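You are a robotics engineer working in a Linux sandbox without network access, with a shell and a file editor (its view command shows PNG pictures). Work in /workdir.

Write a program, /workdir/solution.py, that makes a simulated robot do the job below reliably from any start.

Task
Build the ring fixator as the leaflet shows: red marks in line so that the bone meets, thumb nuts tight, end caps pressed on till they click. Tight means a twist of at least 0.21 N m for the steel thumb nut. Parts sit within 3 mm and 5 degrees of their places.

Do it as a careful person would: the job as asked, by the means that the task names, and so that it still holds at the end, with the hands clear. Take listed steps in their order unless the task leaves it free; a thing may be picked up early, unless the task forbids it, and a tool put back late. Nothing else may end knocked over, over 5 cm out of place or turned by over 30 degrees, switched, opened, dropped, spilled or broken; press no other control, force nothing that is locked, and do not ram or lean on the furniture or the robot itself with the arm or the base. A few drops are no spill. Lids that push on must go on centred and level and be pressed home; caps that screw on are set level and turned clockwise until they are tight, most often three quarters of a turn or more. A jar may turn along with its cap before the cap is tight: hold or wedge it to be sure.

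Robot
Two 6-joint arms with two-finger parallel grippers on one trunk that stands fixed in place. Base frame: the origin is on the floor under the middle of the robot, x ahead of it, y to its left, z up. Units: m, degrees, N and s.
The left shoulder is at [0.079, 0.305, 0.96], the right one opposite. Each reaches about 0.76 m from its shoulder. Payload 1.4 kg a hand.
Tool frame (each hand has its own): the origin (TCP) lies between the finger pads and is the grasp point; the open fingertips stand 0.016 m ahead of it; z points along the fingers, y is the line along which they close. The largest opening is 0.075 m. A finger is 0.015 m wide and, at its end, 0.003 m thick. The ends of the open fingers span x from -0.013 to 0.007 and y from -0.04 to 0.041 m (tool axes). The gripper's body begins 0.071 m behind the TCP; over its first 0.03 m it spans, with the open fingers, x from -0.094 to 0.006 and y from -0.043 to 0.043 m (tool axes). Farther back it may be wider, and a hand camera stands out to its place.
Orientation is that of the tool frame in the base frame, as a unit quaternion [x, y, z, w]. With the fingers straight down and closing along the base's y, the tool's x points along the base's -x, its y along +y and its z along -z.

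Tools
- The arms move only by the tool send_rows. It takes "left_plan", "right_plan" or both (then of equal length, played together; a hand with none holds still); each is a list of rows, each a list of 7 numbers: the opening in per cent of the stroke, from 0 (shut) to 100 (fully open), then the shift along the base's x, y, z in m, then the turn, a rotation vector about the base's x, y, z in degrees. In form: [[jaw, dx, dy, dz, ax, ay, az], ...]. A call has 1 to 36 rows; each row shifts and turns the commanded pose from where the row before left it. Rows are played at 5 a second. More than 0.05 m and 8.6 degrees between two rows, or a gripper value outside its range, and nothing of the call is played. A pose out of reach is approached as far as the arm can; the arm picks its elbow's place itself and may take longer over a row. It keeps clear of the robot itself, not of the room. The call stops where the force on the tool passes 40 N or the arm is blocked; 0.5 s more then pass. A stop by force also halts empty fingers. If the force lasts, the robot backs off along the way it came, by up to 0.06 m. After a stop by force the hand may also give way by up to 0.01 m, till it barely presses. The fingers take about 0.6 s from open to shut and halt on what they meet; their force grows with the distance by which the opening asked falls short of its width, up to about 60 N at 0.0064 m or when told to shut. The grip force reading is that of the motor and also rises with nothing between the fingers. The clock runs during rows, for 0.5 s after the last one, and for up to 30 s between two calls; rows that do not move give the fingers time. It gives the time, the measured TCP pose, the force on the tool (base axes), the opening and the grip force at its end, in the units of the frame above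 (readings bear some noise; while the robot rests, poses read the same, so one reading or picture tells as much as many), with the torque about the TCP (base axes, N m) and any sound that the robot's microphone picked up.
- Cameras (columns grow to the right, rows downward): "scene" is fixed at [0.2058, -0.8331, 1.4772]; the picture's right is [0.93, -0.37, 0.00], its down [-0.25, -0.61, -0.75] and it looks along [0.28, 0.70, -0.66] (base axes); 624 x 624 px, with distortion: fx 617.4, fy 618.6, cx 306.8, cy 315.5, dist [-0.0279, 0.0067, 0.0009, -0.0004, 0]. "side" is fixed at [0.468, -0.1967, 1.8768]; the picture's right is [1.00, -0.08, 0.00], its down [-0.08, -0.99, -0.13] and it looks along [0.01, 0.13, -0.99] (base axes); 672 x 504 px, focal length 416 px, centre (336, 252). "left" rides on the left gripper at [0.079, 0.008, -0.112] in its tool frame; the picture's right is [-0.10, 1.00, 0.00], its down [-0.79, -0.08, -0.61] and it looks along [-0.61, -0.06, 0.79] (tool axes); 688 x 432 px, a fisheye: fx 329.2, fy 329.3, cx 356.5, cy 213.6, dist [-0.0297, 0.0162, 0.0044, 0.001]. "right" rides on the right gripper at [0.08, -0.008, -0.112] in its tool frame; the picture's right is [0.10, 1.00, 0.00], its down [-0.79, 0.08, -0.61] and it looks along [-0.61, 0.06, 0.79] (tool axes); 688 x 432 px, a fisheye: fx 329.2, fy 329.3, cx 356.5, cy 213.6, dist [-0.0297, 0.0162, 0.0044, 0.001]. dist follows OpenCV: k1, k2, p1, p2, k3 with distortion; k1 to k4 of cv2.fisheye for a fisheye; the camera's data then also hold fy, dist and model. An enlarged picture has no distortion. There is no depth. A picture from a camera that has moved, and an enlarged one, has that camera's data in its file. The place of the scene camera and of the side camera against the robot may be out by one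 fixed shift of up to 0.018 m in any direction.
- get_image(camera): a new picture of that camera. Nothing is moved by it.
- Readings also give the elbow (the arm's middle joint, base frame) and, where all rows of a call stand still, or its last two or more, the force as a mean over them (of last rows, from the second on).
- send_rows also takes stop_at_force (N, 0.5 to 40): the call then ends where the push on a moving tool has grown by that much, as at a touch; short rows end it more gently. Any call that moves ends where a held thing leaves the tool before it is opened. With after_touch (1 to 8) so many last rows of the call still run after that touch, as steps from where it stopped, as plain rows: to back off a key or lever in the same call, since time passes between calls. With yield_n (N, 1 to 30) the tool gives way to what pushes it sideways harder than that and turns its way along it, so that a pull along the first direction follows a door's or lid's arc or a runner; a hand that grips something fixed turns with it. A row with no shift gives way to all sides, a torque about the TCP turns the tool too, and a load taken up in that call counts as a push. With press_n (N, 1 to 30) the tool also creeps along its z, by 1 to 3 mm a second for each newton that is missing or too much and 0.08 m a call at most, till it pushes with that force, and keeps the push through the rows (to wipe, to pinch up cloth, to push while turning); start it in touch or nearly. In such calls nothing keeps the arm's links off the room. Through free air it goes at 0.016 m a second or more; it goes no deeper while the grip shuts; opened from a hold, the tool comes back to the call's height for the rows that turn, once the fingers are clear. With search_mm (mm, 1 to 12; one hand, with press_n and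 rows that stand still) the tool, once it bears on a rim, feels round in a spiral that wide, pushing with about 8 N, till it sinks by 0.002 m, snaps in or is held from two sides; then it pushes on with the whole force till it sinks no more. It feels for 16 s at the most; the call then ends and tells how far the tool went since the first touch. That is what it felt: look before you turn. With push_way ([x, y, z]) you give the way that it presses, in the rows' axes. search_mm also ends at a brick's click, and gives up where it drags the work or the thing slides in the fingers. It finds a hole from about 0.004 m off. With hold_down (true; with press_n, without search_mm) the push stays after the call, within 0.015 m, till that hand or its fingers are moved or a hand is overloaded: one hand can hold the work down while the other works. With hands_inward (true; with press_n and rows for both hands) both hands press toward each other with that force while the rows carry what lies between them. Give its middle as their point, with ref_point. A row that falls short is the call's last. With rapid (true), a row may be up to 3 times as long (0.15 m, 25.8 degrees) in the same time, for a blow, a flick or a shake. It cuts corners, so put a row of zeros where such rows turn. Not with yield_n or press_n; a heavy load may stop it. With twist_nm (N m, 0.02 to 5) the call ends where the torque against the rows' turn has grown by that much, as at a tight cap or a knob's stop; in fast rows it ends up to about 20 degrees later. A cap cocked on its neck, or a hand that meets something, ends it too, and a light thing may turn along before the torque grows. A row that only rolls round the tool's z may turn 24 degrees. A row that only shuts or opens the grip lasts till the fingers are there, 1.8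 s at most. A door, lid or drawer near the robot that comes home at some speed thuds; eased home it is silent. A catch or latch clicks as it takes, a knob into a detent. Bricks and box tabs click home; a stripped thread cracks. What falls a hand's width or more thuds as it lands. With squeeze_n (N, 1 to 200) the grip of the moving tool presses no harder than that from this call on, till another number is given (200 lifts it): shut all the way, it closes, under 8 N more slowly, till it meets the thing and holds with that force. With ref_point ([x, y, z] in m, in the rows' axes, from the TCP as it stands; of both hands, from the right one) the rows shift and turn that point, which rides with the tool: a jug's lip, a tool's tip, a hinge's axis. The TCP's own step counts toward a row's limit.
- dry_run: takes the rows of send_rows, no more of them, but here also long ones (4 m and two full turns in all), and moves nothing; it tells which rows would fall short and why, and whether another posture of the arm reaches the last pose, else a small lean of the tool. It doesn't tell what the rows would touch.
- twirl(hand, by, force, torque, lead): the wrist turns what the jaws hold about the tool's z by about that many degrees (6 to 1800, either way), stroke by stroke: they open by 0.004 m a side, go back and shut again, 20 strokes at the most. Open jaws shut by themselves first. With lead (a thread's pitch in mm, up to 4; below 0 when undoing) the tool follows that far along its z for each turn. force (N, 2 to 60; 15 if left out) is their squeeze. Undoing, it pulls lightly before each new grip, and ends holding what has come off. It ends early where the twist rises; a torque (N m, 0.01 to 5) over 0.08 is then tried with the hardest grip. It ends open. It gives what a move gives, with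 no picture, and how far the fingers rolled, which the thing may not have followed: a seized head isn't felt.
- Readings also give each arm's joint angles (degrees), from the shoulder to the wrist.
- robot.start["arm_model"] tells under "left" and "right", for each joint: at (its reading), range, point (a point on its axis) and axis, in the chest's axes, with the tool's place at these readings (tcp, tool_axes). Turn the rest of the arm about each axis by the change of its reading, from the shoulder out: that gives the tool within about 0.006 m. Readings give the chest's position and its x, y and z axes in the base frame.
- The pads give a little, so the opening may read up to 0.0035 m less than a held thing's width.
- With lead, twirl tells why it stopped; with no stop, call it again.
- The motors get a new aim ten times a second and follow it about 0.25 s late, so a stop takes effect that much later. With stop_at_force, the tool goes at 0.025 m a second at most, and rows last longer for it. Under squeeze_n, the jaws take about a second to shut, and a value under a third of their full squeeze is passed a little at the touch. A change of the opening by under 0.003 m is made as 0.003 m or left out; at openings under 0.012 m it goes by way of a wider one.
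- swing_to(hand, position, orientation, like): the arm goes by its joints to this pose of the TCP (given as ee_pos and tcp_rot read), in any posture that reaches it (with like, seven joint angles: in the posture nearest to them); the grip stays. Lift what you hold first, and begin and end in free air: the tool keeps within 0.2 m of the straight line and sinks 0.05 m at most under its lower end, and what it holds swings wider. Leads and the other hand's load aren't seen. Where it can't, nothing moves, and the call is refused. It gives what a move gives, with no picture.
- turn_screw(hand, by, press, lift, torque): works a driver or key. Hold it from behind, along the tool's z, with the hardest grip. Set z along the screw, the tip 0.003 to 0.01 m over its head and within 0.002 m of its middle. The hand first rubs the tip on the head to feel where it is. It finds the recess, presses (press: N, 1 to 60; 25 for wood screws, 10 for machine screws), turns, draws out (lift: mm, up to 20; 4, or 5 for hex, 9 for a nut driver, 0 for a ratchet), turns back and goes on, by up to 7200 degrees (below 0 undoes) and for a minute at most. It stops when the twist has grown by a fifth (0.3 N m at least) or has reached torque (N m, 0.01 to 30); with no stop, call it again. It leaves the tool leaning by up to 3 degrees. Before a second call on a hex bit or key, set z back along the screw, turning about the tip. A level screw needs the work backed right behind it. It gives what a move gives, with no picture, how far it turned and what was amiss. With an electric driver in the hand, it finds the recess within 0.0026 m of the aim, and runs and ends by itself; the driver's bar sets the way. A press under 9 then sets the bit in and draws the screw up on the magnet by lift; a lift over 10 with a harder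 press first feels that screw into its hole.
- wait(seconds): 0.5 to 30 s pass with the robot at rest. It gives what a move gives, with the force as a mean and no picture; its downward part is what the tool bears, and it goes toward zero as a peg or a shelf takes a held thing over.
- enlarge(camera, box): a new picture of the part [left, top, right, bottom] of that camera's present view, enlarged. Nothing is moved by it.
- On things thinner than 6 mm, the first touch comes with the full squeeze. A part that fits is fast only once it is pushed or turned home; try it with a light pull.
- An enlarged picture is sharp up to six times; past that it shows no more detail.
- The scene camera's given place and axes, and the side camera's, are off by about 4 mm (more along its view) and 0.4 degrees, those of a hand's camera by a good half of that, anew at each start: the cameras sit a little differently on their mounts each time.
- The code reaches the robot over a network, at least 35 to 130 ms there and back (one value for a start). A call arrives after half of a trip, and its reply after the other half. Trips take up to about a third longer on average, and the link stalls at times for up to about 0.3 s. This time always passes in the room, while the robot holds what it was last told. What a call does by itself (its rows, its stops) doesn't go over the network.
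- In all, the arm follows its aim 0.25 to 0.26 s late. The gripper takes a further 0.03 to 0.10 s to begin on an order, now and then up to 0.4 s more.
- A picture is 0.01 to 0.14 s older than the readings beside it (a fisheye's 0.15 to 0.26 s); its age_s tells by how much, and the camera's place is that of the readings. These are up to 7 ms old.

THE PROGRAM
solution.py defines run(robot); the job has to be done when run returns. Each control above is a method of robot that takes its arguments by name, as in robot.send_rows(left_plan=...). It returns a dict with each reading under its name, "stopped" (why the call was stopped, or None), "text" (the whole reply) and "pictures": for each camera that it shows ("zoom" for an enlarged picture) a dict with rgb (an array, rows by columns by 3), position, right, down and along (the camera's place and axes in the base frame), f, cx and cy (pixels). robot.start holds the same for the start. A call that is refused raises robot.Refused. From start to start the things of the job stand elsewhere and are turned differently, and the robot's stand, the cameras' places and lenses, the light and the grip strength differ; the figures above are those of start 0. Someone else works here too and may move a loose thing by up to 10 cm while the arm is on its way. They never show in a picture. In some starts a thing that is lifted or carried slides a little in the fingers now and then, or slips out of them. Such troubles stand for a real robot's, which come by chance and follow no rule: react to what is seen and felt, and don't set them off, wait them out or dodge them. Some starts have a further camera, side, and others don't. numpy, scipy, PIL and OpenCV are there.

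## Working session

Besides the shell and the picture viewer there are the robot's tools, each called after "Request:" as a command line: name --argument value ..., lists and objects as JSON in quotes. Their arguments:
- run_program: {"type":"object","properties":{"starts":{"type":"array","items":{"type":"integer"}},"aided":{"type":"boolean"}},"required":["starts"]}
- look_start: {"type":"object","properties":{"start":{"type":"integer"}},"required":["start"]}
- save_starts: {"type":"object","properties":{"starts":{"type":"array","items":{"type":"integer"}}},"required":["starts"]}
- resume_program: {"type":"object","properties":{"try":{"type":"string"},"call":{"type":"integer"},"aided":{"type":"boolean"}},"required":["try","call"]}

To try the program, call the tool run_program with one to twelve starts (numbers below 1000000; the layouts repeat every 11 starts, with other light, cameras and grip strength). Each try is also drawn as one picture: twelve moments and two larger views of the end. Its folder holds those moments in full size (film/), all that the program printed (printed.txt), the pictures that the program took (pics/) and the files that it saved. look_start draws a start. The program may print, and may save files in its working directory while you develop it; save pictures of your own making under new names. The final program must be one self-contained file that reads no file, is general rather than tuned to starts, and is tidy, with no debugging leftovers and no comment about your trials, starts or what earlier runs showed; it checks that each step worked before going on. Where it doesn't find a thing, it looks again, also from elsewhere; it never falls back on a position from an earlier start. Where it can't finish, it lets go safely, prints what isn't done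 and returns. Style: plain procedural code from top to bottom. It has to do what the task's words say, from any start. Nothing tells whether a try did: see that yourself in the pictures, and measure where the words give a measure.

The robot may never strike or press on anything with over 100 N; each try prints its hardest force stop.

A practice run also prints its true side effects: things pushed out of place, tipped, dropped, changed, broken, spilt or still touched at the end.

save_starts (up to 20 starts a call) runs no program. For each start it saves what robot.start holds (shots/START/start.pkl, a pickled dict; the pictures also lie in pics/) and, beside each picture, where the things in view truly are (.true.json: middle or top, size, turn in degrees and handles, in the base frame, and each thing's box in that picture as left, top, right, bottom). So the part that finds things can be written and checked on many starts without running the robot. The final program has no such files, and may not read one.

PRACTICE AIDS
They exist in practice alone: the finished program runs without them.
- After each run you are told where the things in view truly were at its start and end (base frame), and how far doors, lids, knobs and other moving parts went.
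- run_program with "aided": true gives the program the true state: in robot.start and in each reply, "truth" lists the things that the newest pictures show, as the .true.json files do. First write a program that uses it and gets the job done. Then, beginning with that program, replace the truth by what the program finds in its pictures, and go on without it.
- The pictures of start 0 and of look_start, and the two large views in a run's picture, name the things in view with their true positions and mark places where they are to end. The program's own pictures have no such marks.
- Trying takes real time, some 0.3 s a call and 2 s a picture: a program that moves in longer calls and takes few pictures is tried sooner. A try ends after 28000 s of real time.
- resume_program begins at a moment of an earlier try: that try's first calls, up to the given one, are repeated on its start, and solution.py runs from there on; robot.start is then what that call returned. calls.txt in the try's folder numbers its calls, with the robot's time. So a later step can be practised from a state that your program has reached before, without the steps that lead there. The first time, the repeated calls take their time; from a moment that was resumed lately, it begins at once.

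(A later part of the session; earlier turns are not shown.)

View /workdir/tmp/m.png

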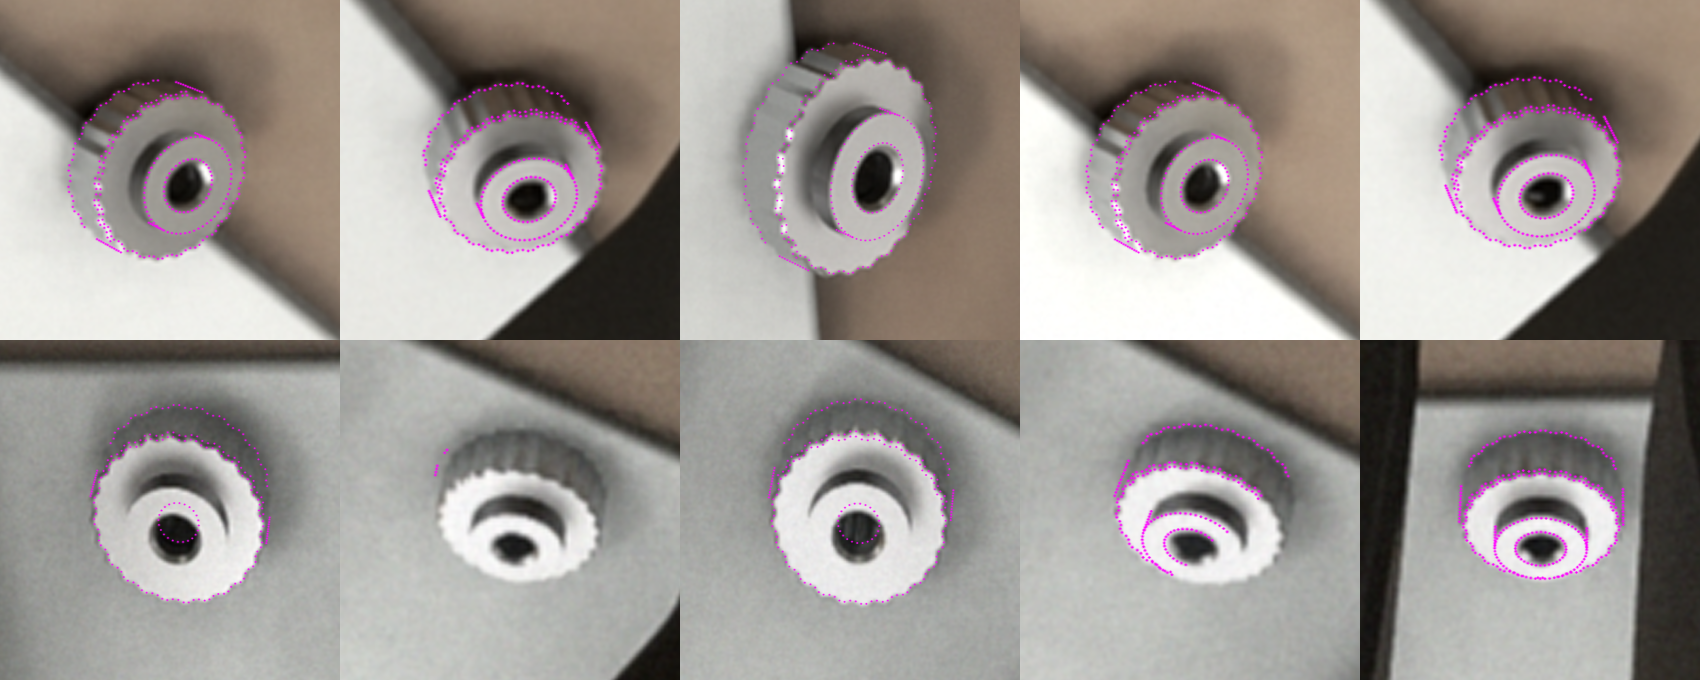

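```bash
cd /workdir && ls && wc -l src/* && cat src/00_head* src/10_geom* src/55_models*
```

```text
all.py
build.py
cam.py
d.py
dbg.py
dev.py
dims.py
e1.py
e10.py
e11.py
e12.py
e13.py
e14.py
e15.py
e16.py
e17.py
e18.py
e2.py
e20.py
e21.py
e22.py
e23.py
e24.py
e3.py
e31.py
e32.py
e33.py
e34.py
e35.py
e4.py
e5.py
e6.py
e7.py
e8.py
e9.py
ed.py
ed1.py
kin.py
lg.py
lint.py
models.py
mont.py
old
pics
rec.py
runs
shots
show.py
solution.py
src
start0
t1.py
t10.py
t100.py
t101.py
t102.py
t103.py
t104.py
t105.py
t106.py
t107.py
t108.py
t11.py
t12.py
t13.py
t14.py
t15.py
t16.py
t17.py
t18.py
t19.py
t2.py
t20.py
t21.py
t22.py
t23.py
t24.py
t25.py
t26.py
t27.py
t28.py
t29.py
t3.py
t30.py
t31.py
t32.py
t33.py
t34.py
t35.py
t36.py
t37.py
t38.py
t4.py
t40.py
t41.py
t42.py
t43.py
t44.py
t45.py
t46.py
t47.py
t48.py
t49.py
t5.py
t50.py
t51.py
t52.py
t53.py
t54.py
t55.py
t56.py
t57.py
t58.py
t59.py
t6.py
t60.py
t61.py
t62.py
t63.py
t64.py
t65.py
t66.py
t67.py
t68.py
t69.py
t7.py
t70.py
t71.py
t72.py
t73.py
t74.py
t75.py
t76.py
t77.py
t78.py
t79.py
t8.py
t80.py
t81.py
t82.py
t83.py
t84.py
t85.py
t86.py
t87.py
t88.py
t89.py
t9.py
t90.py
t91.py
t92.py
t93.py
t94.py
t95.py
t96.py
t97.py
t98.py
t99.py
tmp
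tr.py
tv.sh
vis.py
xlib.py
xp.py
   89 src/00_head.py
  107 src/10_geom.py
  121 src/20_kin.py
   84 src/30_cam.py
  148 src/40_move.py
  181 src/50_plan.py
  119 src/55_models.py
  112 src/60_vis.py
  136 src/65_find.py
  266 src/66_survey.py
  358 src/70_handle.py
  213 src/80_main.py
 1934 total
"""Builds the ring fixator: spacers, rings, collars, thumb nuts and end caps, in the leaflet's order."""
import contextlib
import itertools

import cv2
import numpy as np
from scipy.optimize import least_squares, lsq_linear
from scipy.spatial import ConvexHull
from scipy.spatial.transform import Rotation

DEG = np.pi / 180
UP = np.array([0.0, 0.0, 1.0])

# The arms' build (m, radians).
SHOULDER_OUT, UPPER_ARM, FOREARM, WRIST_LINK = 0.0203, 0.264, 0.252, 0.074
ELBOW_STRAIGHT = 13.65 * DEG
WRIST_TO_TCP = np.array([0.044, 0.0, 0.1664])
JOINT_RANGE = np.array([[-140, -85, 22, -87, -87, -117], [140, 115, 172, 87, 87, 117]]) * DEG
STIFFNESS = np.array([80.0, 80, 80, 10, 10, 10])
TRIM_LIMIT = np.array([0.6, 1.2, 1.5, 2.5, 1.5, 1.5]) * DEG
STROKE = OPEN = 0.075
GRIP_POINT = np.array([0.0, 0.0, 0.009])
# The arm's column and the beam under it, from the shoulder; balls (middle and radius) round the camera, gripper and wrist.
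COLUMN_R, BEAM_FRONT, BEAM_TOP = 0.085, 0.12, -0.085
HAND_BALLS = np.array([[0.088, 0, -0.123, 0.03], [-0.07, 0.04, -0.07, 0.03], [-0.07, -0.04, -0.07, 0.03], [-0.044, 0, -0.17, 0.04]])
# Balls round the motor that stands out from the wrist: how far out they are, and their radius.
MOTOR_OUT, MOTOR_R = np.array([0, 0.035, 0.07]), 0.045
# Cuts through a finger: z, x of its slanted edge and thickness, in the tool's axes.
FINGER_CUTS = ((0.016, -0.007, 0.0025), (0.0, -0.0205, 0.005), (-0.012, -0.031, 0.007), (-0.024, -0.041, 0.0125),
               (-0.035, -0.05, 0.017), (-0.045, -0.067, 0.021), (-0.058, -0.095, 0.028))
# What is to be expected of the readings' errors: joint offsets, joint give per N m, the arm's footing, the camera's, and
# the slack in the first joint.
ERROR_MEAN = np.r_[np.zeros(6), np.array([0, 0.03, 0.11, 0.25, 0.3, 0.25]) * DEG, np.zeros(12), 0.11 * DEG]
ERROR_SPREAD = np.r_[np.array([0.5, 0.5, 0.6, 2.5, 1.5, 2.5]) * DEG, np.array([0.01, 0.04, 0.06, 0.15, 0.3, 0.3]) * DEG,
                     np.full(3, 0.01), np.full(3, 0.003), np.full(3, 0.0025), np.full(3, 0.0045), 0.04 * DEG]

# The fixator. Its own axes: origin under the middle of the base plate, the red mark toward -x.
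TABLE_GUESS = 0.74
ROD_TOP, ROD_R, THREAD_Z, BASE_RING_Z, RING_T, TRAY_T, STAND_TOP = 0.173, 0.00295, 0.1395, 0.028, 0.006, 0.008, 0.0435
PEG_R, PEG_TOP = 0.003, 0.012
TOOTH = 15 * DEG
RODS = np.array([[0.06, 0, 0], [-0.03, 0.05196, 0], [-0.03, -0.05196, 0]])
# Parts in the leaflet's order. A part's origin is under its middle, a ring's under the middle of its plate.
# seat: the origin's height on the fixator; grip: height and width at which it is held; hang: how far it reaches below its
# origin; care: how much is made of guiding it right down to its seat; rest: how far short of that it stops when it is only laid on.
PARTS = {
    'short spacer': dict(colour='green', r=0.008, bore=0.00435, height=0.040, seat=0.028, grip=0.032, width=0.016, hang=0, care=60),
    'blue ring': dict(colour='blue', r=0.07, height=0.035, seat=0.068, grip=0.027, width=0.024, hang=0.028, care=400, weight=0.9,
                      bolts=(30, 90, 210, 270)),
    'long spacer': dict(colour='dark', r=0.008, bore=0.00435, height=0.055, seat=0.074, grip=0.047, width=0.016, hang=0, care=60),
    'gold ring': dict(colour='gold', r=0.07, height=0.041, seat=0.129, grip=0.028, width=0.036, hang=0.033, care=400, weight=1.0,
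                      bolts=(90, 150, 270, 330)),
    'collar': dict(colour='pale', r=0.0085, bore=0.00435, height=0.009, seat=0.135, grip=0.0105, width=0.017, hang=0, care=100),
    'thumb nut': dict(colour='pale', r=0.014, bore=0.00316, height=0.015, seat=0.144, grip=0.013, width=0.028, hang=0, care=1e5,
                      rest=0.006),
    'end cap': dict(colour='orange', r=0.007, bore=0, height=0.016, seat=0.163, grip=0.0135, width=0.014, hang=0, care=1e5, rest=0.001),
}
# Parts that are alike at both ends, and small parts that are not.
TUBES, ONE_WAY = ('short spacer', 'long spacer', 'collar'), ('thumb nut', 'end cap')
NUT_GRIP, PITCH = 0.009, 0.001
# Twists (N m) as they read, joint friction included: a thumb nut has come to its seat; it is tight if it bears that much
# stroke after stroke; it is aimed for.
SEATED_NM, TIGHT_NM, AIM_NM = 0.11, 0.25, 0.33
# Places (x, y) at which to look for the base.
BASE_LOOKS = ((0.52, 0.04), (0.5, 0.25), (0.42, 0.12), (0.52, -0.2), (0.64, 0.0), (0.42, -0.08), (0.42, 0.34))
# Looks at the base: heading off the arm's own, steepness, distance, angle below the fingers, roll (degrees and m).
CALIBRATION_VIEWS = ((0, 52, 0.33, 14, 0), (30, 48, 0.28, 12, 25), (55, 45, 0.27, 16, -15), (25, 28, 0.31, 20, -20),
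                     (0, 22, 0.33, 20, 0), (-25, 28, 0.31, 20, 20), (-55, 45, 0.27, 16, 15), (-30, 48, 0.28, 12, -25),
                     (0, 62, 0.29, 10, 0), (0, 35, 0.42, 14, 0))
# Looks for the parts: heading off the arm's own, steepness, and the places (x, and y to either side of the base).
TILES = ((0.42, 0.2), (0.6, 0.2), (0.42, 0.4), (0.6, 0.4))
FAR_TILES = ((0.3, 0.06), (0.26, 0.3), (0.32, 0.56), (0.52, 0.58), (0.72, 0.1), (0.74, 0.32))
SURVEY_ROUNDS = ((0, 55, TILES), (35, 55, TILES), (0, 60, FAR_TILES), (-30, 68, TILES + FAR_TILES))
CLOSE_LOOKS = ((0, 62), (40, 52), (-40, 56), (15, 75))
# Places on the table at which a part may be put down for a while, if they turn out to be bare, and where to look for more.
FRONT_STRIP = tuple((0.38, y) for y in np.arange(-0.36, 0.37, 0.18))
SPOTS = tuple(itertools.product(np.arange(0.28, 0.57, 0.04), np.arange(-0.48, 0.49, 0.04)))


class Mishap(Exception):
    """A step went wrong, but may be tried again."""


class Unseen(Mishap):
    """A part does not show where it should."""


class Unfinished(Exception):
    """The job cannot go on."""


# ---------------------------------------------------------------- geometry

def rotv(v):
    return cv2.Rodrigues(np.asarray(v, float))[0]


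def logr(R):
    return Rotation.from_matrix(R).as_rotvec()


def unit(v):
    return np.asarray(v, float) / np.linalg.norm(v)


def pose(R, p):
    T = np.eye(4)
    T[:3, :3], T[:3, 3] = R, p
    return T


def upright(p, yaw=0.0):
    return pose(rotv([0, 0, yaw]), p)


def twist(x):
    return pose(rotv(x[3:]), x[:3])


def untwist(T):
    return np.r_[T[:3, 3], logr(T[:3, :3])]


def inv(T):
    return pose(T[:3, :3].T, -T[:3, :3].T @ T[:3, 3])


def apply(T, X):
    return np.asarray(X, float) @ T[:3, :3].T + T[:3, 3]


def shifted(T, d):
    return pose(T[:3, :3], T[:3, 3] + d)


def yaw_of(T):
    return np.arctan2(T[1, 0] - T[0, 1], T[0, 0] + T[1, 1])


def lean_of(T):
    """How far a pose's z leans from upright, and toward which heading."""
    return np.arctan2(np.hypot(*T[:2, 2]), T[2, 2]), np.arctan2(T[1, 2], T[0, 2])


def leaning(p, lean, toward):
    return pose(rotv(polar(lean, toward + np.pi / 2)), p)


def is_upright(T):
    return T[2, 2] > np.cos(4 * DEG)


def is_plumb(T):
    """Upright or upside down."""
    return abs(T[2, 2]) > np.cos(4 * DEG)


def upside_down(kind, T):
    """The pose of a part that fills the same room as at T, with its ends changed over."""
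    return T @ pose(turns(0, np.pi), UP * PARTS[kind]['height'])


def on_side(kind, middle, toward, lean=np.pi / 2):
    return leaning(middle, lean, toward) @ upright(-UP * PARTS[kind]['height'] / 2)


def apart(A, B):
    return np.hypot(*(A[:2, 3] - B[:2, 3]))


def wrap(a):
    return (a + np.pi) % (2 * np.pi) - np.pi


def polar(r, a, z=0.0):
    return np.stack(np.broadcast_arrays(r * np.cos(a), r * np.sin(a), z), -1)


def turns(axis, a):
    """Rotation matrices about one of the three axes, for an angle or an array of angles."""
    a = np.asarray(a, float)
    R = np.zeros(a.shape + (3, 3))
    i, j = (axis + 1) % 3, (axis + 2) % 3
    R[..., axis, axis] = 1
    R[..., i, i] = R[..., j, j] = np.cos(a)
    R[..., j, i] = np.sin(a)
    R[..., i, j] = -np.sin(a)
    return R


def grip_pose(p, heading, tilt):
    """The tool's pose with its pads' grip point at p, the fingers swung by tilt from straight down toward heading."""
    R = turns(2, heading) @ turns(1, np.pi - tilt)
    T = np.zeros(R.shape[:-2] + (4, 4))
    T[..., :3, :3], T[..., :3, 3], T[..., 3, 3] = R, p - R @ GRIP_POINT, 1
    return T


# ---------------------------------------------------------------- the parts' edges

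def circle(r, z, n, centre=np.zeros(3), eye=None, side=1, least=0.0):
    """With an eye, only the arc whose outer (side 1) or inner (side -1) wall faces it."""
    a = (np.arange(n) + 0.5) * 2 * np.pi / n
    X = centre + polar(r, a, z)
    keep = slice(None) if eye is None else side * ((eye - X) * polar(1, a)).sum(1) > least * np.linalg.norm(eye - X, axis=1)
    return X[keep], polar(1, a + np.pi / 2)[keep]


def segment(a, b, n):
    a, b = np.asarray(a, float), np.asarray(b, float)
    return a + ((np.arange(n) + 0.5) / n)[:, None] * (b - a), np.tile(unit(b - a), (n, 1))


def join(parts):
    return np.vstack([p[0] for p in parts]), np.vstack([p[1] for p in parts])


def raised(edges, p):
    def model(eye):
        X, along = edges(eye - p)
        return X + p, along
    return model


def combined(models, bone):
    """Several models as one, less what the bone (its radius and top) hides."""
    def model(eye):
        X, along = join([(np.zeros((0, 3)),) * 2] + [edges(eye) for edges in models])
        d = eye - X
        nearest = X + d * np.clip(-(X * d)[:, :2].sum(1) / (d * d)[:, :2].sum(1), 0, 1)[:, None]
        keep = (np.hypot(*nearest[:, :2].T) > bone[0]) | (nearest[:, 2] > bone[1])
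        return X[keep], along[keep]
    return model


def flanks(r, z0, z1, n, eye, centre=np.zeros(3)):
    d = eye - centre
    toward, aside = np.arctan2(d[1], d[0]), np.arccos(min(r / np.hypot(d[0], d[1]), 1))
    return join([segment(centre + polar(r, a, z0), centre + polar(r, a, z1), n) for a in (toward - aside, toward + aside)])


def tube(r, z0, z1, eye, bore):
    parts = [flanks(r, z0, z1, max(6, int((z1 - z0) / 0.0012)), eye)]
    for z, beyond in ((z0, z0 - eye[2]), (z1, eye[2] - z1)):
        parts.append(circle(r, z, 40, eye=None if beyond > 0 else eye))
        if beyond > 0.1 * np.linalg.norm(eye):
            parts.append(circle(bore, z, 20))
    return join(parts)


def ring_edges(eye, z=RING_T):
    """z: the height of the ring's upper face."""
    parts = []
    for r, side in ((0.07, 1), (0.0499, -1)):
        parts += [circle(r, z, 120), circle(r, z - RING_T, 120, eye=eye, side=side, least=0.2)]
    for a in range(15, 360, 15):
        if a % 90 and a not in (30, 150, 210, 330):
            parts.append(circle(0.0037 if a % 120 == 0 else 0.00172, z, 8, polar(0.06, a * DEG)))
    parts += [segment([-0.051, y, z], [-0.069, y, z], 10) for y in (-0.007, 0.007)]
    return join(parts)


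def rod_edges(eye, rod, above=BASE_RING_Z):
    parts = [flanks(ROD_R, above, ROD_TOP - 0.001, max(6, int((ROD_TOP - above) / 0.003)), eye, rod),
             circle(0.002, ROD_TOP, 12, rod, None if eye[2] > ROD_TOP else eye)]
    if above < THREAD_Z:
        parts.append(circle(ROD_R, THREAD_Z, 16, rod, eye))
    return join(parts)


def base_edges(eye):
    corners = np.array([[1, 1, 1], [-1, 1, 1], [-1, -1, 1], [1, -1, 1]]) * [0.0838, 0.0892, 0.0115]
    return join([ring_edges(eye, BASE_RING_Z)] + [segment(corners[i], corners[i - 1], 20) for i in range(4)]
                + [rod_edges(eye, rod) for rod in RODS])


def knurl(r, z, eye=None):
    """The zigzag round a thumb nut; with an eye, only its near side."""
    corners = polar(r * np.where(np.arange(49) % 2, 0.946, 1), np.arange(49) * np.pi / 24, z)
    X, along = join([segment(a, b, 2) for a, b in zip(corners, corners[1:])])
    keep = slice(None) if eye is None else X @ unit(eye * [1, 1, 0]) > 0.3 * r
    return X[keep], along[keep]


def unhidden(edges, eye, r, z0, z1):
    """Those of the edges that a cylinder does not hide."""
    X, along = edges
    rays = X + np.arange(0.001, 0.03, 0.001)[:, None, None] * unit(eye)
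    keep = ~((np.hypot(rays[..., 0], rays[..., 1]) < r) & (rays[..., 2] > z0) & (rays[..., 2] < z1)).any(0)
    return X[keep], along[keep]


def nut_edges(eye):
    toward, aside = np.arctan2(eye[1], eye[0]), np.arccos(min(0.014 / np.hypot(eye[0], eye[1]), 1))
    teeth = [np.round((toward + side * aside) / TOOTH) * TOOTH for side in (-1, 1)]
    parts = [knurl(0.014, 0.0055, eye), knurl(0.014, 0.0145, eye)] + [segment(polar(0.014, a, 0.0055), polar(0.014, a, 0.0145), 12) for a in teeth]
    if eye[2] > 0.015 + 0.06 * np.linalg.norm(eye):
        return join(parts + [knurl(0.0135, 0.015), circle(0.00316, 0.015, 24)])
    if eye[2] < -0.1 * np.linalg.norm(eye):
        return join(parts + [unhidden(knurl(0.0135, 0.005), eye, 0.0078, 0, 0.005), flanks(0.0078, 0, 0.005, 8, eye),
                             circle(0.0078, 0, 60), circle(0.0043, 0, 36)])
    return join(parts + [tube(0.0078, 0, 0.005, eye * [1, 1, 0] + UP * min(eye[2], 0.005), 0.0043)])


def cap_edges(eye):
    below = -eye[2] / np.linalg.norm(eye)
    parts = [flanks(0.007, 0, 0.013, 14, eye), circle(0.007, 0, 40, eye=None if below > 0 else eye),
             circle(0.007, 0.013, 40, eye=eye, least=min(below, 0)), circle(0.004, 0.016, 24, eye=None if eye[2] > 0.016 else eye, least=below)]
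    return join(parts + [circle(0.003, 0, 16)] * int(below > 0.1))


def part_edges(kind):
    part = PARTS[kind]
    special = {'blue ring': ring_edges, 'gold ring': ring_edges, 'thumb nut': nut_edges, 'end cap': cap_edges}
    return special.get(kind, lambda eye: tube(part['r'], 0, part['height'], eye, part['bore']))
```

```bash
cd /workdir && cat src/60_vis*
```

```text
# ---------------------------------------------------------------- laying a model's edges on a picture
# A model is a function of the eye's place (in the model's axes) that gives points on its visible edges and their directions.

def image_edges(pic, C, edges):
    """The usable edge points of a model at C (in the camera's axes), their pixels and their normals there."""
    X, along = edges(inv(C)[:3, 3])
    uv = to_pixels(pic, apply(C, X))
    d = to_pixels(pic, apply(C, X + 1e-4 * along)) - uv
    d /= np.linalg.norm(d, axis=1)[:, None] + 1e-12
    keep = inside(pic, uv) & (apply(C, X)[:, 2] > 0.02) & (sample(pic['covered'], uv) == 0)
    return X[keep], uv[keep], np.c_[-d[keep, 1], d[keep, 0]]


def nearest_edges(pic, uv, normals, half):
    """How far along each normal the likeliest edge within half pixels lies, and how strong it is."""
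    steps = np.arange(-half - 2, half + 3)
    along = np.c_[normals[:, 1], -normals[:, 0]]
    profile = sum(sample(pic['soft'], (uv + k * along)[:, None] + steps[:, None] * normals[:, None]) for k in range(-2, 3))
    slope = np.linalg.norm(profile[:, 2:] - profile[:, :-2], axis=2) / 10
    a, b, c = slope[:, :-2], slope[:, 1:-1], slope[:, 2:]
    offsets = steps[2:-2] + np.clip(0.5 * (a - c) / np.minimum(a - 2 * b + c, -1e-9), -1, 1)
    score = np.where((b >= a) & (b > c) & (b > 0.004), np.sqrt(b) * np.exp(-0.5 * (offsets / (0.6 * half)) ** 2), 0)
    i, k = np.arange(len(uv)), score.argmax(1)
    return offsets[i, k], np.where(score[i, k] > 0, b[i, k], 0)


def fit(pic, T, edges, spread, halves):
    """Refines the model's pose T, which is known to within spread; also gives the share of its edges that were met."""
    prior, stiff = T, np.asarray(spread, float) ** -2
    for half in halves:
        C = inv(pic['pose']) @ T
        X, uv, normals = image_edges(pic, C, edges)
        if len(X) < 12:
            return T, 0.0
        J = np.stack([((to_pixels(pic, apply(C @ twist(e), X)) - uv) * normals).sum(1) / 1e-5 for e in np.eye(6) * 1e-5], 1)
        (off, strength), x = nearest_edges(pic, uv, normals, half), np.zeros(6)
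        for scale in np.maximum(half * np.array([1, 0.6, 0.4, 0.3]), 0.6):
            w = np.minimum(strength / 0.015, 1) / (1 + ((off - J @ x) / scale) ** 2) ** 2 / (1 + half / 3)
            x = np.linalg.solve(J.T @ (J * w[:, None]) + np.diag(stiff), J.T @ (w * off) + stiff * untwist(inv(T) @ prior))
        T = T @ twist(x)
    return T, np.mean((strength > 0) & (np.abs(off - J @ x) < 1.2))


def edge_field(image, floor=0.01):
    """The direction of the edge at each pixel as a doubled angle, of length one where the edge is clear."""
    gx, gy = cv2.Sobel(image, -1, 1, 0, scale=0.125), cv2.Sobel(image, -1, 0, 1, scale=0.125)
    xx, yy, xy = (gx * gx).sum(2), (gy * gy).sum(2), (gx * gy).sum(2)
    return cv2.GaussianBlur(np.dstack([xx - yy, 2 * xy]), (0, 0), 1) / (cv2.GaussianBlur(xx + yy, (0, 0), 1)[..., None] + floor ** 2)


def field_of(pic):
    if 'field' not in pic:
        pic['field'] = edge_field(pic['soft']) * (pic['covered'] == 0)[..., None]
    return pic['field']


def doubled(normals):
    return np.float32(np.c_[normals[:, 0] ** 2 - normals[:, 1] ** 2, 2 * normals[:, 0] * normals[:, 1]])


def agreement(pic, T, edges):
    """How well the picture's edges lie along those of the model at T."""
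    X, uv, normals = image_edges(pic, inv(pic['pose']) @ T, edges)
    return 0.0 if len(X) < 12 else (sample(field_of(pic), uv) * doubled(normals)).sum(1).mean()


def slide(pic, T, edges, reach, scales=(1,), blur=1.5):
    """Shifts the model across the picture, by up to reach pixels, to where its edges agree best; also gives that agreement."""
    C = inv(pic['pose']) @ T
    X, uv, normals = image_edges(pic, C, edges)
    if len(X) < 12:
        return T, 0.0
    pad, size = reach + 120, 2 * reach + 1
    field = cv2.copyMakeBorder(cv2.GaussianBlur(field_of(pic), (0, 0), blur), pad, pad, pad, pad, cv2.BORDER_CONSTANT)
    middle = apply(C, X.mean(0))
    centre, best = to_pixels(pic, middle), (-np.inf,)
    for scale in scales:
        corners = np.rint(centre + (uv - centre) * scale).astype(int) + pad - reach
        scores = sum(field[v:v + size, u:u + size] @ d for (u, v), d in zip(corners, doubled(normals))) / len(uv)
        best = max(best, (scores.max(), scale) + np.unravel_index(scores.argmax(), scores.shape))
    score, scale, v, u = best
    moved = middle
    for _ in range(4):
        miss = centre + [u - reach, v - reach] - to_pixels(pic, moved)
        moved = unit(moved + np.r_[miss, 0] * moved[2] / pic['f']) * np.linalg.norm(middle) / scale
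    return pic['pose'] @ shifted(C, moved - middle), score


def face_view(pic, T, half, cell):
    """The picture laid out on the x-y plane of the pose T: the places, their colours and which of them are in view."""
    axis = np.arange(-half, half + cell / 2, cell)
    X = apply(T, np.stack(np.meshgrid(axis, axis, 0), -1)[:, :, 0])
    C = apply(inv(pic['pose']), X)
    uv = to_pixels(pic, C)
    return X, sample(pic['soft'], uv), inside(pic, uv) & (C[..., 2] > 0.03) & (sample(pic['covered'], uv) == 0)


def colour_names(soft):
    """For colours taken from a picture's smoothed copy: which of them go by which name."""
    hsv = cv2.cvtColor(np.float32(soft ** 2 - 0.02).clip(0, 1).reshape(-1, 1, 3), cv2.COLOR_RGB2HSV).reshape(soft.shape)
    hue, rich, light = hsv[..., 0], hsv[..., 1], hsv[..., 2]
    return dict(red=((hue < 15) | (hue > 330)) & (rich > 0.33) & (light > 0.3),
                orange=(hue > 16) & (hue < 45) & (rich > 0.57) & (light > 0.17),
                gold=(hue > 34) & (hue < 70) & (rich > 0.25) & (light > 0.35),
                green=(hue > 95) & (hue < 175) & (rich > 0.25) & (light > 0.06),
                blue=(hue > 185) & (hue < 250) & (rich > 0.33) & (light > 0.25),
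                grey=(rich < 0.25) & (light < 0.8) | (light < 0.2),
                dark=(rich < 0.45) & (light < 0.45) | (light < 0.12),
                black=(rich < 0.33) & (light < 0.2),
                pale=(rich < 0.25) & (light > 0.25))
```

```bash
cd /workdir && cat src/65_find* src/66_survey*
```

```text
# ---------------------------------------------------------------- finding the base and learning the arms' errors

def view_pose(target, heading, steep, distance, below, roll=0.0):
    """A tool pose from which the camera looks down at target at that steepness and sees it so far below the fingers."""
    R = grip_pose(np.zeros(3), heading, (90 - steep + below - 37.6) * DEG)[:3, :3] @ turns(2, roll * DEG)
    eye = target - distance * polar(np.cos(steep * DEG), heading, -np.sin(steep * DEG))
    return pose(R, eye - R @ [0.079, 0, -0.112])


def bearing(arm, p):
    return np.arctan2(*(p - arm['root'])[1::-1])


def find_view(job, arm, target, heading, steep, distance, below=16, roll=0):
    """A pose for looking at target, as near to the one asked as the arm allows, or None."""
    aside = wrap(heading - bearing(arm, target))
    changes = itertools.product((0, 0.2, 0.4, 0.7, 1), (0, -6, 6, -12, 12, -18, 18, -24, 24), np.arange(0, 0.25, 0.025))
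    for k, more, back in sorted(changes, key=lambda c: 0.5 * c[0] * abs(aside) / DEG + abs(c[1]) + 250 * c[2]):
        view = view_pose(target, heading - k * aside, np.clip(steep + more, 16, 80), distance + back, below, roll)
        lift = headroom(job, arm, view)
        if lift < 0.07 and leeway(arm, shifted(view, UP * lift)) > 7 * DEG:
            return shifted(view, UP * lift)
    return None


def look_at(job, arm, *view):
    T = find_view(job, arm, *view)
    try:
        if T is not None:
            travel(job, arm, T)
    except Mishap:
        return False
    return T is not None


def round_scores(field, colour, cell, radii, band):
    """At each place of a top view: how well circles of these radii meet its edges, times the colour's share of the band between two radii."""
    x, y = np.meshgrid(*[np.arange(-(n := int(max(radii) / cell) + 5), n + 1) * cell] * 2)
    r, a = np.hypot(x, y), np.arctan2(y, x)
    rims = sum(np.exp(-0.5 * ((r - s) / (1.25 * cell)) ** 2) for s in radii)
    band = np.float32((r >= band[0]) & (r < band[1]))
    edges = sum(cv2.filter2D(field[..., i], -1, np.float32(rims * f(2 * a) / rims.sum())) for i, f in enumerate((np.cos, np.sin)))
    return edges * cv2.filter2D(np.float32(colour), -1, band / band.sum())


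def ring_guesses(pic, colour, planes, half, scales):
    """Rings of that colour on these planes, the likeliest first: the poses of their upper faces, turned by their red marks."""
    eye, guesses = pic['pose'][:3, 3], []
    for plane in planes:
        X, view, seen = face_view(pic, plane, half, 0.002)
        names = colour_names(view)
        field = edge_field(view, 0.02) * cv2.erode(np.uint8(seen), np.ones((5, 5)))[..., None]
        for scale in scales:
            scores = round_scores(field, names[colour] & seen, 0.002, (0.05 * scale, 0.07 * scale), 0.06 * scale + np.array([-0.007, 0.007]))
            middle = X[np.unravel_index(scores.argmax(), scores.shape)]
            mark = X[names['red'] & seen & (np.abs(np.linalg.norm(X - middle, axis=2) - scale * 0.06) < 0.012)]
            if scores.max() > 0.2 and len(mark) >= 8:
                away = (middle - np.median(mark, axis=0)) @ plane[:3, :3]
                guesses.append((scores.max(), pose(plane[:3, :3] @ turns(2, np.arctan2(away[1], away[0])), eye + (middle - eye) / scale)))
    return [T for _, T in sorted(guesses, key=lambda guess: -guess[0])]


def base_outline(base):
    return apply(base, np.vstack([polar(0.085, np.arange(8) * np.pi / 4, 0.02), RODS + UP * ROD_TOP]))


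def sight_base(pic, guesses, least):
    """The bare base's pose as this picture shows it, or None if less than that share of its edges is met."""
    best, reach = (None, least), min(50, int(pic['f'] / 13))
    halves = [half for half in (24, 16, 12, 12, 8, 8, 5, 3, 2, 2) if half < reach / 2]
    for guess in guesses:
        found, _ = slide(pic, guess, base_edges, reach, (0.96, 0.98, 1, 1.02, 1.04), 2.5)
        best = max(best, fit(pic, found, base_edges, [0.01] * 3 + [0.05] * 3, halves), key=lambda found: found[1])
        if best[1] > 0.8:
            break
    return best[0]


def base_guesses(pic, near, half):
    plane = upright(np.r_[near[:2], TABLE_GUESS + BASE_RING_Z])
    return [shifted(ring, -UP * BASE_RING_Z) for ring in ring_guesses(pic, 'grey', [plane], half, np.linspace(0.88, 1.12, 7))]


def learn_errors(job, arm, sightings, base_is_known):
    """Fits the arm's errors, and if need be the base's place, to sightings: (reading, slack, base in the camera's axes)."""
    guess = job['base']

    def base_of(x):
        return guess if base_is_known else guess @ upright(x[25:28], x[28])

    def misses(x):
        rows = []
        for read, slack, seen in sightings:
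            trial = dict(arm, errors=x[:25], slack=slack)
            rows.append(untwist(inv(true_pose(trial, read)) @ base_of(x) @ inv(seen) @ inv(mount(trial))))
        rows = np.array(rows) / ([0.0003] * 3 + [0.0015] * 3)
        rows /= (1 + (rows ** 2).sum(1, keepdims=True) / 60) ** 0.25
        return np.r_[rows.ravel(), (x[:25] - ERROR_MEAN) / ERROR_SPREAD, x[25:] / 0.1]

    x = least_squares(misses, np.r_[arm['errors'], np.zeros(4)], x_scale=0.001, max_nfev=15).x
    arm['errors'], job['base'] = x[:25], base_of(x)
    job['table'] = job['base'][2, 3]


def search_base(job, arm):
    """Looks over the table until the base shows, and gives its rough pose as the hand's camera has it."""
    for (steep, distance), (x, y) in itertools.product(((55, 0.44), (45, 0.36)), BASE_LOOKS):
        target = np.array([x, y, TABLE_GUESS + BASE_RING_Z])
        if look_at(job, arm, target, 0.6 * bearing(arm, target), steep, distance):
            pic = photo(job, arm)
            found = sight_base(pic, base_guesses(pic, target, 0.36), 0.7)
            if found is not None:
                return upright(found[:3, 3], yaw_of(found))
    raise Unfinished('the base is not in sight')


def calibrate(job, arm):
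    """Looks at the base from all sides, and learns from that where the hand and its camera truly are."""
    base_is_known, sightings = job['base'] is not None, []
    if not base_is_known:
        job['base'] = search_base(job, arm)
    for aside, steep, distance, below, roll in CALIBRATION_VIEWS:
        target = apply(job['base'], UP * 0.06)
        if not look_at(job, arm, target, bearing(arm, target) + aside * DEG, steep, distance, below, roll):
            continue
        guesses = (base_guesses(photo(job, arm), target, 0.16) if len(sightings) < 2 else []) + [job['base']]
        pic = photo(job, arm, base_outline(guesses[0]))
        found = sight_base(pic, guesses, 0.6)
        if found is not None:
            sightings.append((pic['read'], arm['slack'], inv(pic['pose']) @ found))
            learn_errors(job, arm, sightings, base_is_known)
    if len(sightings) < 5:
        raise Unfinished('the base could not be seen well enough')
    arm['doubt'] = 0.012


# ---------------------------------------------------------------- finding the parts

def outline_of(T, r, z0, z1):
    return apply(T, np.vstack([polar(r, np.arange(8) * np.pi / 4, z) for z in (z0, z1)]))


def free_turn(kind, spread):
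    return spread if 'ring' in kind or kind == 'thumb nut' else 1e-4


def colours_on(pic, kind, T):
    """The picture's colours on a part's top and side, and which of them show; on steel only what faces up counts, the rest is a mirror."""
    part, eye = PARTS[kind], unit(apply(inv(T), pic['pose'][:3, 3]))
    if 'ring' in kind:
        X = polar(0.066, np.arange(36) * np.pi / 18, RING_T)
    elif part['colour'] == 'pale' and abs(T[2, 2]) < 0.5:
        X = polar(part['r'], np.arctan2(*(eye + T[2, :3])[1::-1]) + np.linspace(-0.7, 0.7, 24), part['height'] - 0.0045)
    else:
        toward = np.arctan2(eye[1], eye[0])
        r, z = (0.006, 0) if T[2, 2] < -0.5 else ((part['r'] + part['bore']) / 2, part['height'] - 0.003 * (kind == 'end cap'))
        X = polar(r, toward + np.linspace(-1.5, 1.5, 12), z)
        if part['colour'] != 'pale':
            X = np.vstack([X, polar(part['r'], toward, np.linspace(0.003, part['height'] - 0.003, 12))])
    uv = project(pic, apply(T, X))
    return sample(pic['soft'], uv), inside(pic, uv) & (sample(pic['covered'], uv) == 0)


def colour_share(pic, kind, T):
    """How much of what should be a part has its colour."""
    colours, shown = colours_on(pic, kind, T)
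    return (colour_names(colours)[PARTS[kind]['colour']] & shown).sum() / max(shown.sum(), 6)


def in_full_view(pic, edges, T):
    return len(image_edges(pic, inv(pic['pose']) @ T, edges)[0]) / len(edges(apply(inv(T), pic['pose'][:3, 3]))[0])


def best_places(scores, floor, count):
    peaks = np.argwhere((scores == cv2.dilate(scores, np.ones((15, 15)))) & (scores > floor))
    return sorted(map(tuple, peaks), key=lambda peak: -scores[peak])[:count]


def standing_guesses(job, pic, kind, centre, half):
    """Places at which a small part of this kind may be standing; each place is given as a list of poses."""
    part, cell = PARTS[kind], 0.0008
    top = part['height'] - 0.003 * (kind == 'end cap')
    X, view, seen = face_view(pic, upright(np.r_[centre[:2], job['table'] + TRAY_T + top]), half, cell)
    field = edge_field(view, 0.012) * cv2.erode(np.uint8(seen), np.ones((5, 5)))[..., None]
    radii = (part['r'], part['bore']) if part['bore'] else (part['r'],)
    scores = round_scores(field, colour_names(view)[part['colour']] & seen, cell, radii, (part['bore'] + 0.001, part['r'] - 0.001))
    return [[upright(X[peak] - UP * top)] for peak in best_places(scores, 0.15, 8)]


def lying_guesses(job, pic, kind, centre, half):
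    """Places at which a coloured part of this kind may be lying on its side."""
    part, cell = PARTS[kind], 0.001
    X, view, seen = face_view(pic, upright(np.r_[centre[:2], job['table'] + 0.7 * TRAY_T + part['r']]), half, cell)
    colour = np.float32(colour_names(view)[part['colour'].replace('dark', 'black')] & seen)
    x, y = np.meshgrid(*[np.arange(-45, 46) * cell] * 2)
    headings, scores = np.arange(24) * np.pi / 24, []
    for a in headings:
        beyond = np.maximum(np.abs(x * np.cos(a) + y * np.sin(a)) - part['height'] / 2, np.abs(y * np.cos(a) - x * np.sin(a)) - part['r'])
        body, rim = np.float32(beyond < -0.0005), np.float32((beyond > 0.003) & (beyond < 0.008))
        scores.append(cv2.filter2D(colour, -1, body / body.sum() - rim / rim.sum()))
    scores, guesses = np.array(scores), []
    for peak in best_places(scores.max(0), 0.45, 6):
        likely = np.arange(24) * np.pi / 12 if kind == 'end cap' else [headings[scores[:, peak[0], peak[1]].argmax()]]
        guesses.append([on_side(kind, X[peak], a) for a in likely])
    return guesses


def tipped_ring_guesses(job, pic, kind, centre, half):
    """Places at which a ring of this kind may be lying aslant."""
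    X, view, seen = face_view(pic, upright(np.r_[centre[:2], job['table'] + 0.035]), half, 0.003)
    coloured = X[colour_names(view)[PARTS[kind]['colour']] & seen]
    if len(coloured) < 300:
        return []
    planes = [leaning(np.median(coloured, axis=0), lean * DEG, a * DEG) for lean in (10, 20, 30) for a in range(0, 360, 600 // lean)]
    return [[T @ upright(-UP * RING_T)] for T in ring_guesses(pic, PARTS[kind]['colour'], planes, 0.11, (1,))[:3]]


def variants(kind, T):
    """Poses near T from which to try a part's model: a thumb nut's teeth may be anywhere, and a toppled spacer lies less surely."""
    if kind == 'thumb nut':
        return [T @ upright([0, 0, 0], k * TOOTH / 4) for k in range(4)]
    middle, angles = UP * PARTS[kind]['height'] / 2, (0, -7 * DEG, 7 * DEG) if 'spacer' in kind and not is_plumb(T) else (0,)
    return [T @ pose(rotv([a, b, 0]), middle) @ upright(-middle) for a, b in itertools.product(angles, repeat=2)]


def fit_part(pic, kind, T, spread, halves):
    """Fits a part's model; a ring's is tried at other turns too, since its rims fit at any."""
    edges = part_edges(kind)
    fits = [fit(pic, T, edges, spread, halves)]
    if 'ring' in kind:
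        turned = [fits[0][0] @ upright([0, 0, 0], a * DEG) for a in np.arange(-7, 7.5, 0.5)]
        fits.append(fit(pic, max(turned, key=lambda T: agreement(pic, T, edges)), edges, spread, (5, 3, 2, 2)))
    return max(fits, key=lambda found: found[1])


def lay_model(pic, kind, guesses, pixels, spread):
    """Lays a part's model on the picture near the best of the guesses: its pose there, and the share of its edges that are met."""
    edges, standing = part_edges(kind), is_plumb(guesses[0])
    starts = [start for T in guesses for start in variants(kind, T)]
    scales = 1 + np.linspace(-1, 1, 7) * min(0.06, 2 * spread / np.linalg.norm(starts[0][:3, 3] - pic['pose'][:3, 3]))
    T, _ = max((slide(pic, T, edges, int(min(pixels, 110)), scales) for T in starts), key=lambda found: found[1])
    lean = 0.1 if not standing else 0.03 if 'ring' in kind else 0.01
    halves = (8, 5, 5, 3, 2, 2) if standing else (16, 12, 8, 8, 5, 5, 3, 2, 2)
    T, share = fit_part(pic, kind, T, [spread] * 3 + [lean, lean, free_turn(kind, 0.05)], halves)
    return upright(T[:3, 3], yaw_of(T)) if is_upright(T) else T, share


def match(pic, kind, guesses, pixels, spread):
    """Finds a part near the guesses; a nut or cap is taken to point the other way if that fits clearly better."""
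    def merit(fitted):
        return fitted[1] + 2 * agreement(pic, fitted[0], part_edges(kind))

    found = lay_model(pic, kind, guesses, pixels, spread)
    if kind not in ONE_WAY:
        return found
    turned = lay_model(pic, kind, [upside_down(kind, found[0])], pixels, spread)
    if merit(turned) > merit(found) + 0.07:
        found = max(found, lay_model(pic, kind, [upside_down(kind, turned[0])], pixels, spread), key=merit)
    return turned if merit(turned) > merit(found) + 0.07 else found


def middle_of(kind, T):
    return apply(T, UP * (0 if 'ring' in kind else PARTS[kind]['height'] / 2))


def recognise(pic, kind, guesses, pixels=12):
    """The thing that the picture shows near one of these poses, or None."""
    lying = guesses[0][2, 2] < 0.5
    T, share = match(pic, kind, guesses, pixels, 0.004 if lying else 0.002)
    if share < (0.58 if lying else 0.72) or colour_share(pic, kind, T) < 0.6:
        return None
    whole = in_full_view(pic, part_edges(kind), T) > (0.6 if 'ring' in kind else 0.99 if lying else 0.9)
    if 'ring' not in kind:
        ray = middle_of(kind, T) - pic['pose'][:3, 3]
        T = shifted(T, ray * (middle_of(kind, guesses[0]) - middle_of(kind, T))[2] / ray[2])
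    return dict(kind=kind, pose=T, share=share - 0.15 * lying, whole=whole, placed=False, rod=None, fast='rest' not in PARTS[kind])


def spot(job, pic, centre, half):
    """The loose parts within half of centre that this picture shows; toppled ones are looked for once something has gone wrong."""
    things, found = [], []
    if job['failed']:
        cover(pic, [outline_of(job['base'], 0.075, 0, ROD_TOP)])
    for kind, part in PARTS.items():
        if 'ring' in kind:
            top = upright(np.r_[centre[:2], job['table'] + STAND_TOP + RING_T])
            guesses = [[shifted(T, -UP * RING_T)] for T in ring_guesses(pic, part['colour'], [top], half + 0.07, (1,))]
            guesses += tipped_ring_guesses(job, pic, kind, centre, half + 0.07) if job['failed'] else []
        else:
            guesses = standing_guesses(job, pic, kind, centre, half)
            guesses += lying_guesses(job, pic, kind, centre, half) if job['failed'] and part['colour'] != 'pale' else []
        things += [thing for poses in guesses if (thing := recognise(pic, kind, poses))]
    taken = dict(pic, covered=np.zeros_like(pic['covered']))
    for thing in sorted(things, key=lambda thing: -thing['share'] - ('ring' in thing['kind'])):
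        if not sample(taken['covered'], project(pic, middle_of(thing['kind'], thing['pose'])[None])).any():
            cover(taken, blocks_of(thing['kind'], thing['pose']))
            found += [thing] * int(thing['whole'])
    return found


def spot_on_edge(job, pic, kind, centre):
    """Steel parts that stand like wheels. They are tried where edges run all ways; they must glint, and seen edge on fit very well."""
    part, cell, things = PARTS[kind], 0.001, []
    rest = dict(pic, covered=pic['covered'].copy())
    cover(rest, [block for thing in job['things'] for block in blocks_of(thing['kind'], thing['pose'])])
    X, view, seen = face_view(rest, upright(np.r_[centre[:2], job['table'] + 0.7 * TRAY_T + part['r']]), 0.16, cell)
    field = edge_field(view, 0.02) * cv2.erode(np.uint8(seen), np.ones((5, 5)))[..., None]
    means = cv2.GaussianBlur(np.dstack([field, np.linalg.norm(field, axis=2)]), (0, 0), 0.7 * part['r'] / cell)
    for peak, a in itertools.product(best_places(means[..., 2] - np.linalg.norm(means[..., :2], axis=2), 0.25, 7), np.arange(12) * np.pi / 12):
        thing = recognise(pic, kind, [on_side(kind, X[peak], a)], 20)
        if thing and thing['whole'] and np.ptp(colours_on(pic, kind, thing['pose'])[0].mean(1)) > 0.23:
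            edge_on = abs(thing['pose'][:3, 2] @ unit(X[peak] - pic['pose'][:3, 3])) < 0.15
            things += [thing] * int(thing['share'] > (0.63 if edge_on else 0.5))
    return things


def bare_spots(job, pic, centre):
    """Those of the spots round which this picture shows nothing but the table's top."""
    X, view, seen = face_view(pic, upright(np.r_[centre[:2], job['table']]), 0.2, 0.002)
    steps = np.linalg.norm(cv2.morphologyEx(cv2.GaussianBlur(view, (0, 0), 1), cv2.MORPH_GRADIENT, np.ones((3, 3))), axis=2)
    usual = np.median(view[seen], axis=0) if seen.any() else np.ones(3)
    plain = seen & (steps < 0.045) & (np.linalg.norm(view / np.linalg.norm(view, axis=2)[..., None] - unit(usual), axis=2) < 0.035)
    room = 0.002 * cv2.distanceTransform(np.pad(np.uint8(plain), 1), cv2.DIST_L2, 5)[1:-1, 1:-1]
    places = X[room > 0.032][:, :2]
    return {spot for spot in SPOTS if (np.abs(places - spot).max(1) < 0.002).any()}


def loose(job, kind):
    return [thing for thing in job['things'] if thing['kind'] == kind and not thing['placed']]


def missing(job, kind):
    return (1 if 'ring' in kind else 3) - sum(thing['kind'] == kind for thing in job['things'])


def forget(job, things):
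    job['things'] = [thing for thing in job['things'] if not any(thing is other for other in things)]


def clash(a, b):
    """Whether two sightings would have their parts in each other's way."""
    A, B = (apply(t['pose'], np.linspace(0, UP * PARTS[t['kind']]['height'] * ('ring' not in t['kind']), 9)) for t in (a, b))
    return np.linalg.norm((A[:, None] - B)[..., :2], axis=2).min() < 0.7 * (PARTS[a['kind']]['r'] + PARTS[b['kind']]['r'])


def note_place(job, thing):
    """Notes where a part has been; under an upright ring there is a stand, and in an upright spacer there may be a peg."""
    T = thing['pose']
    job['used'].append(upright(middle_of(thing['kind'], T)))
    for name, word, reach in (('stands', 'ring', 0.04), ('pegs', 'spacer', 0.01)):
        if word in thing['kind'] and is_upright(T):
            job[name] = [other for other in job[name] if apart(other, T) > reach] + [T]


def remember(job, thing):
    """Adds a loose part to those known, unless likelier ones have its place or make up the number."""
    kind, middle = thing['kind'], upright(middle_of(thing['kind'], thing['pose']))
    rivals = [other for other in job['things'] if not other['placed'] and clash(other, thing)]
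    if missing(job, kind) == 0 and not any(other['kind'] == kind for other in rivals):
        rivals += sorted(loose(job, kind), key=lambda other: other['share'])[:1] or [thing]
    doubt = 0.1 * sum(apart(T, middle) < 0.035 for T in job['failed'])
    if apart(job['base'], middle) > 0.08 and thing['share'] - doubt > 0.35 and all(other['share'] < thing['share'] for other in rivals):
        forget(job, rivals)
        job['things'].append(thing)
        note_place(job, thing)


def all_known(job):
    return not any(missing(job, kind) for kind in PARTS)


def look_over(job, place, aside, steep):
    for arm in sorted(job['arms'].values(), key=lambda arm: arm['side'] * (job['base'][1, 3] - place[1])):
        if look_at(job, arm, place, bearing(arm, place) + aside * DEG * arm['side'], steep, 0.34):
            pic = photo(job, arm, outline_of(upright(place), 0.13, -0.02, 0.02), 0)
            job['bare'] |= bare_spots(job, pic, place)
            for thing in spot(job, pic, place, 0.16):
                remember(job, thing)
            for kind in ('collar', 'thumb nut'):
                for thing in spot_on_edge(job, pic, kind, place) if job['failed'] and missing(job, kind) else []:
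                    remember(job, thing)
            return


def survey(job, near):
    """Looks over the table, the nearest places first and then from other sides, until all parts are accounted for."""
    for aside, steep, places in SURVEY_ROUNDS:
        tiles = [np.array([x, job['base'][1, 3] + side * y, job['table'] + 0.02]) for x, y in places for side in (1, -1)]
        while tiles and not all_known(job):
            near = tiles.pop(int(np.argmin([np.hypot(*(tile - near)[:2]) for tile in tiles])))
            look_over(job, near, aside, steep)


def look_again(job, near):
    """Forgets the loose parts round that place, unless just measured, and looks for them there from all sides and then elsewhere."""
    forget(job, [thing for thing in job['things'] if not (thing.pop('measured', False) or thing['placed']) and apart(thing['pose'], near) < 0.1])
    for i, (aside, steep) in enumerate(CLOSE_LOOKS):
        if i < 2 or not all_known(job):
            look_over(job, np.r_[near[:2, 3], job['table'] + 0.02], aside, steep)
    survey(job, near[:3, 3])
```

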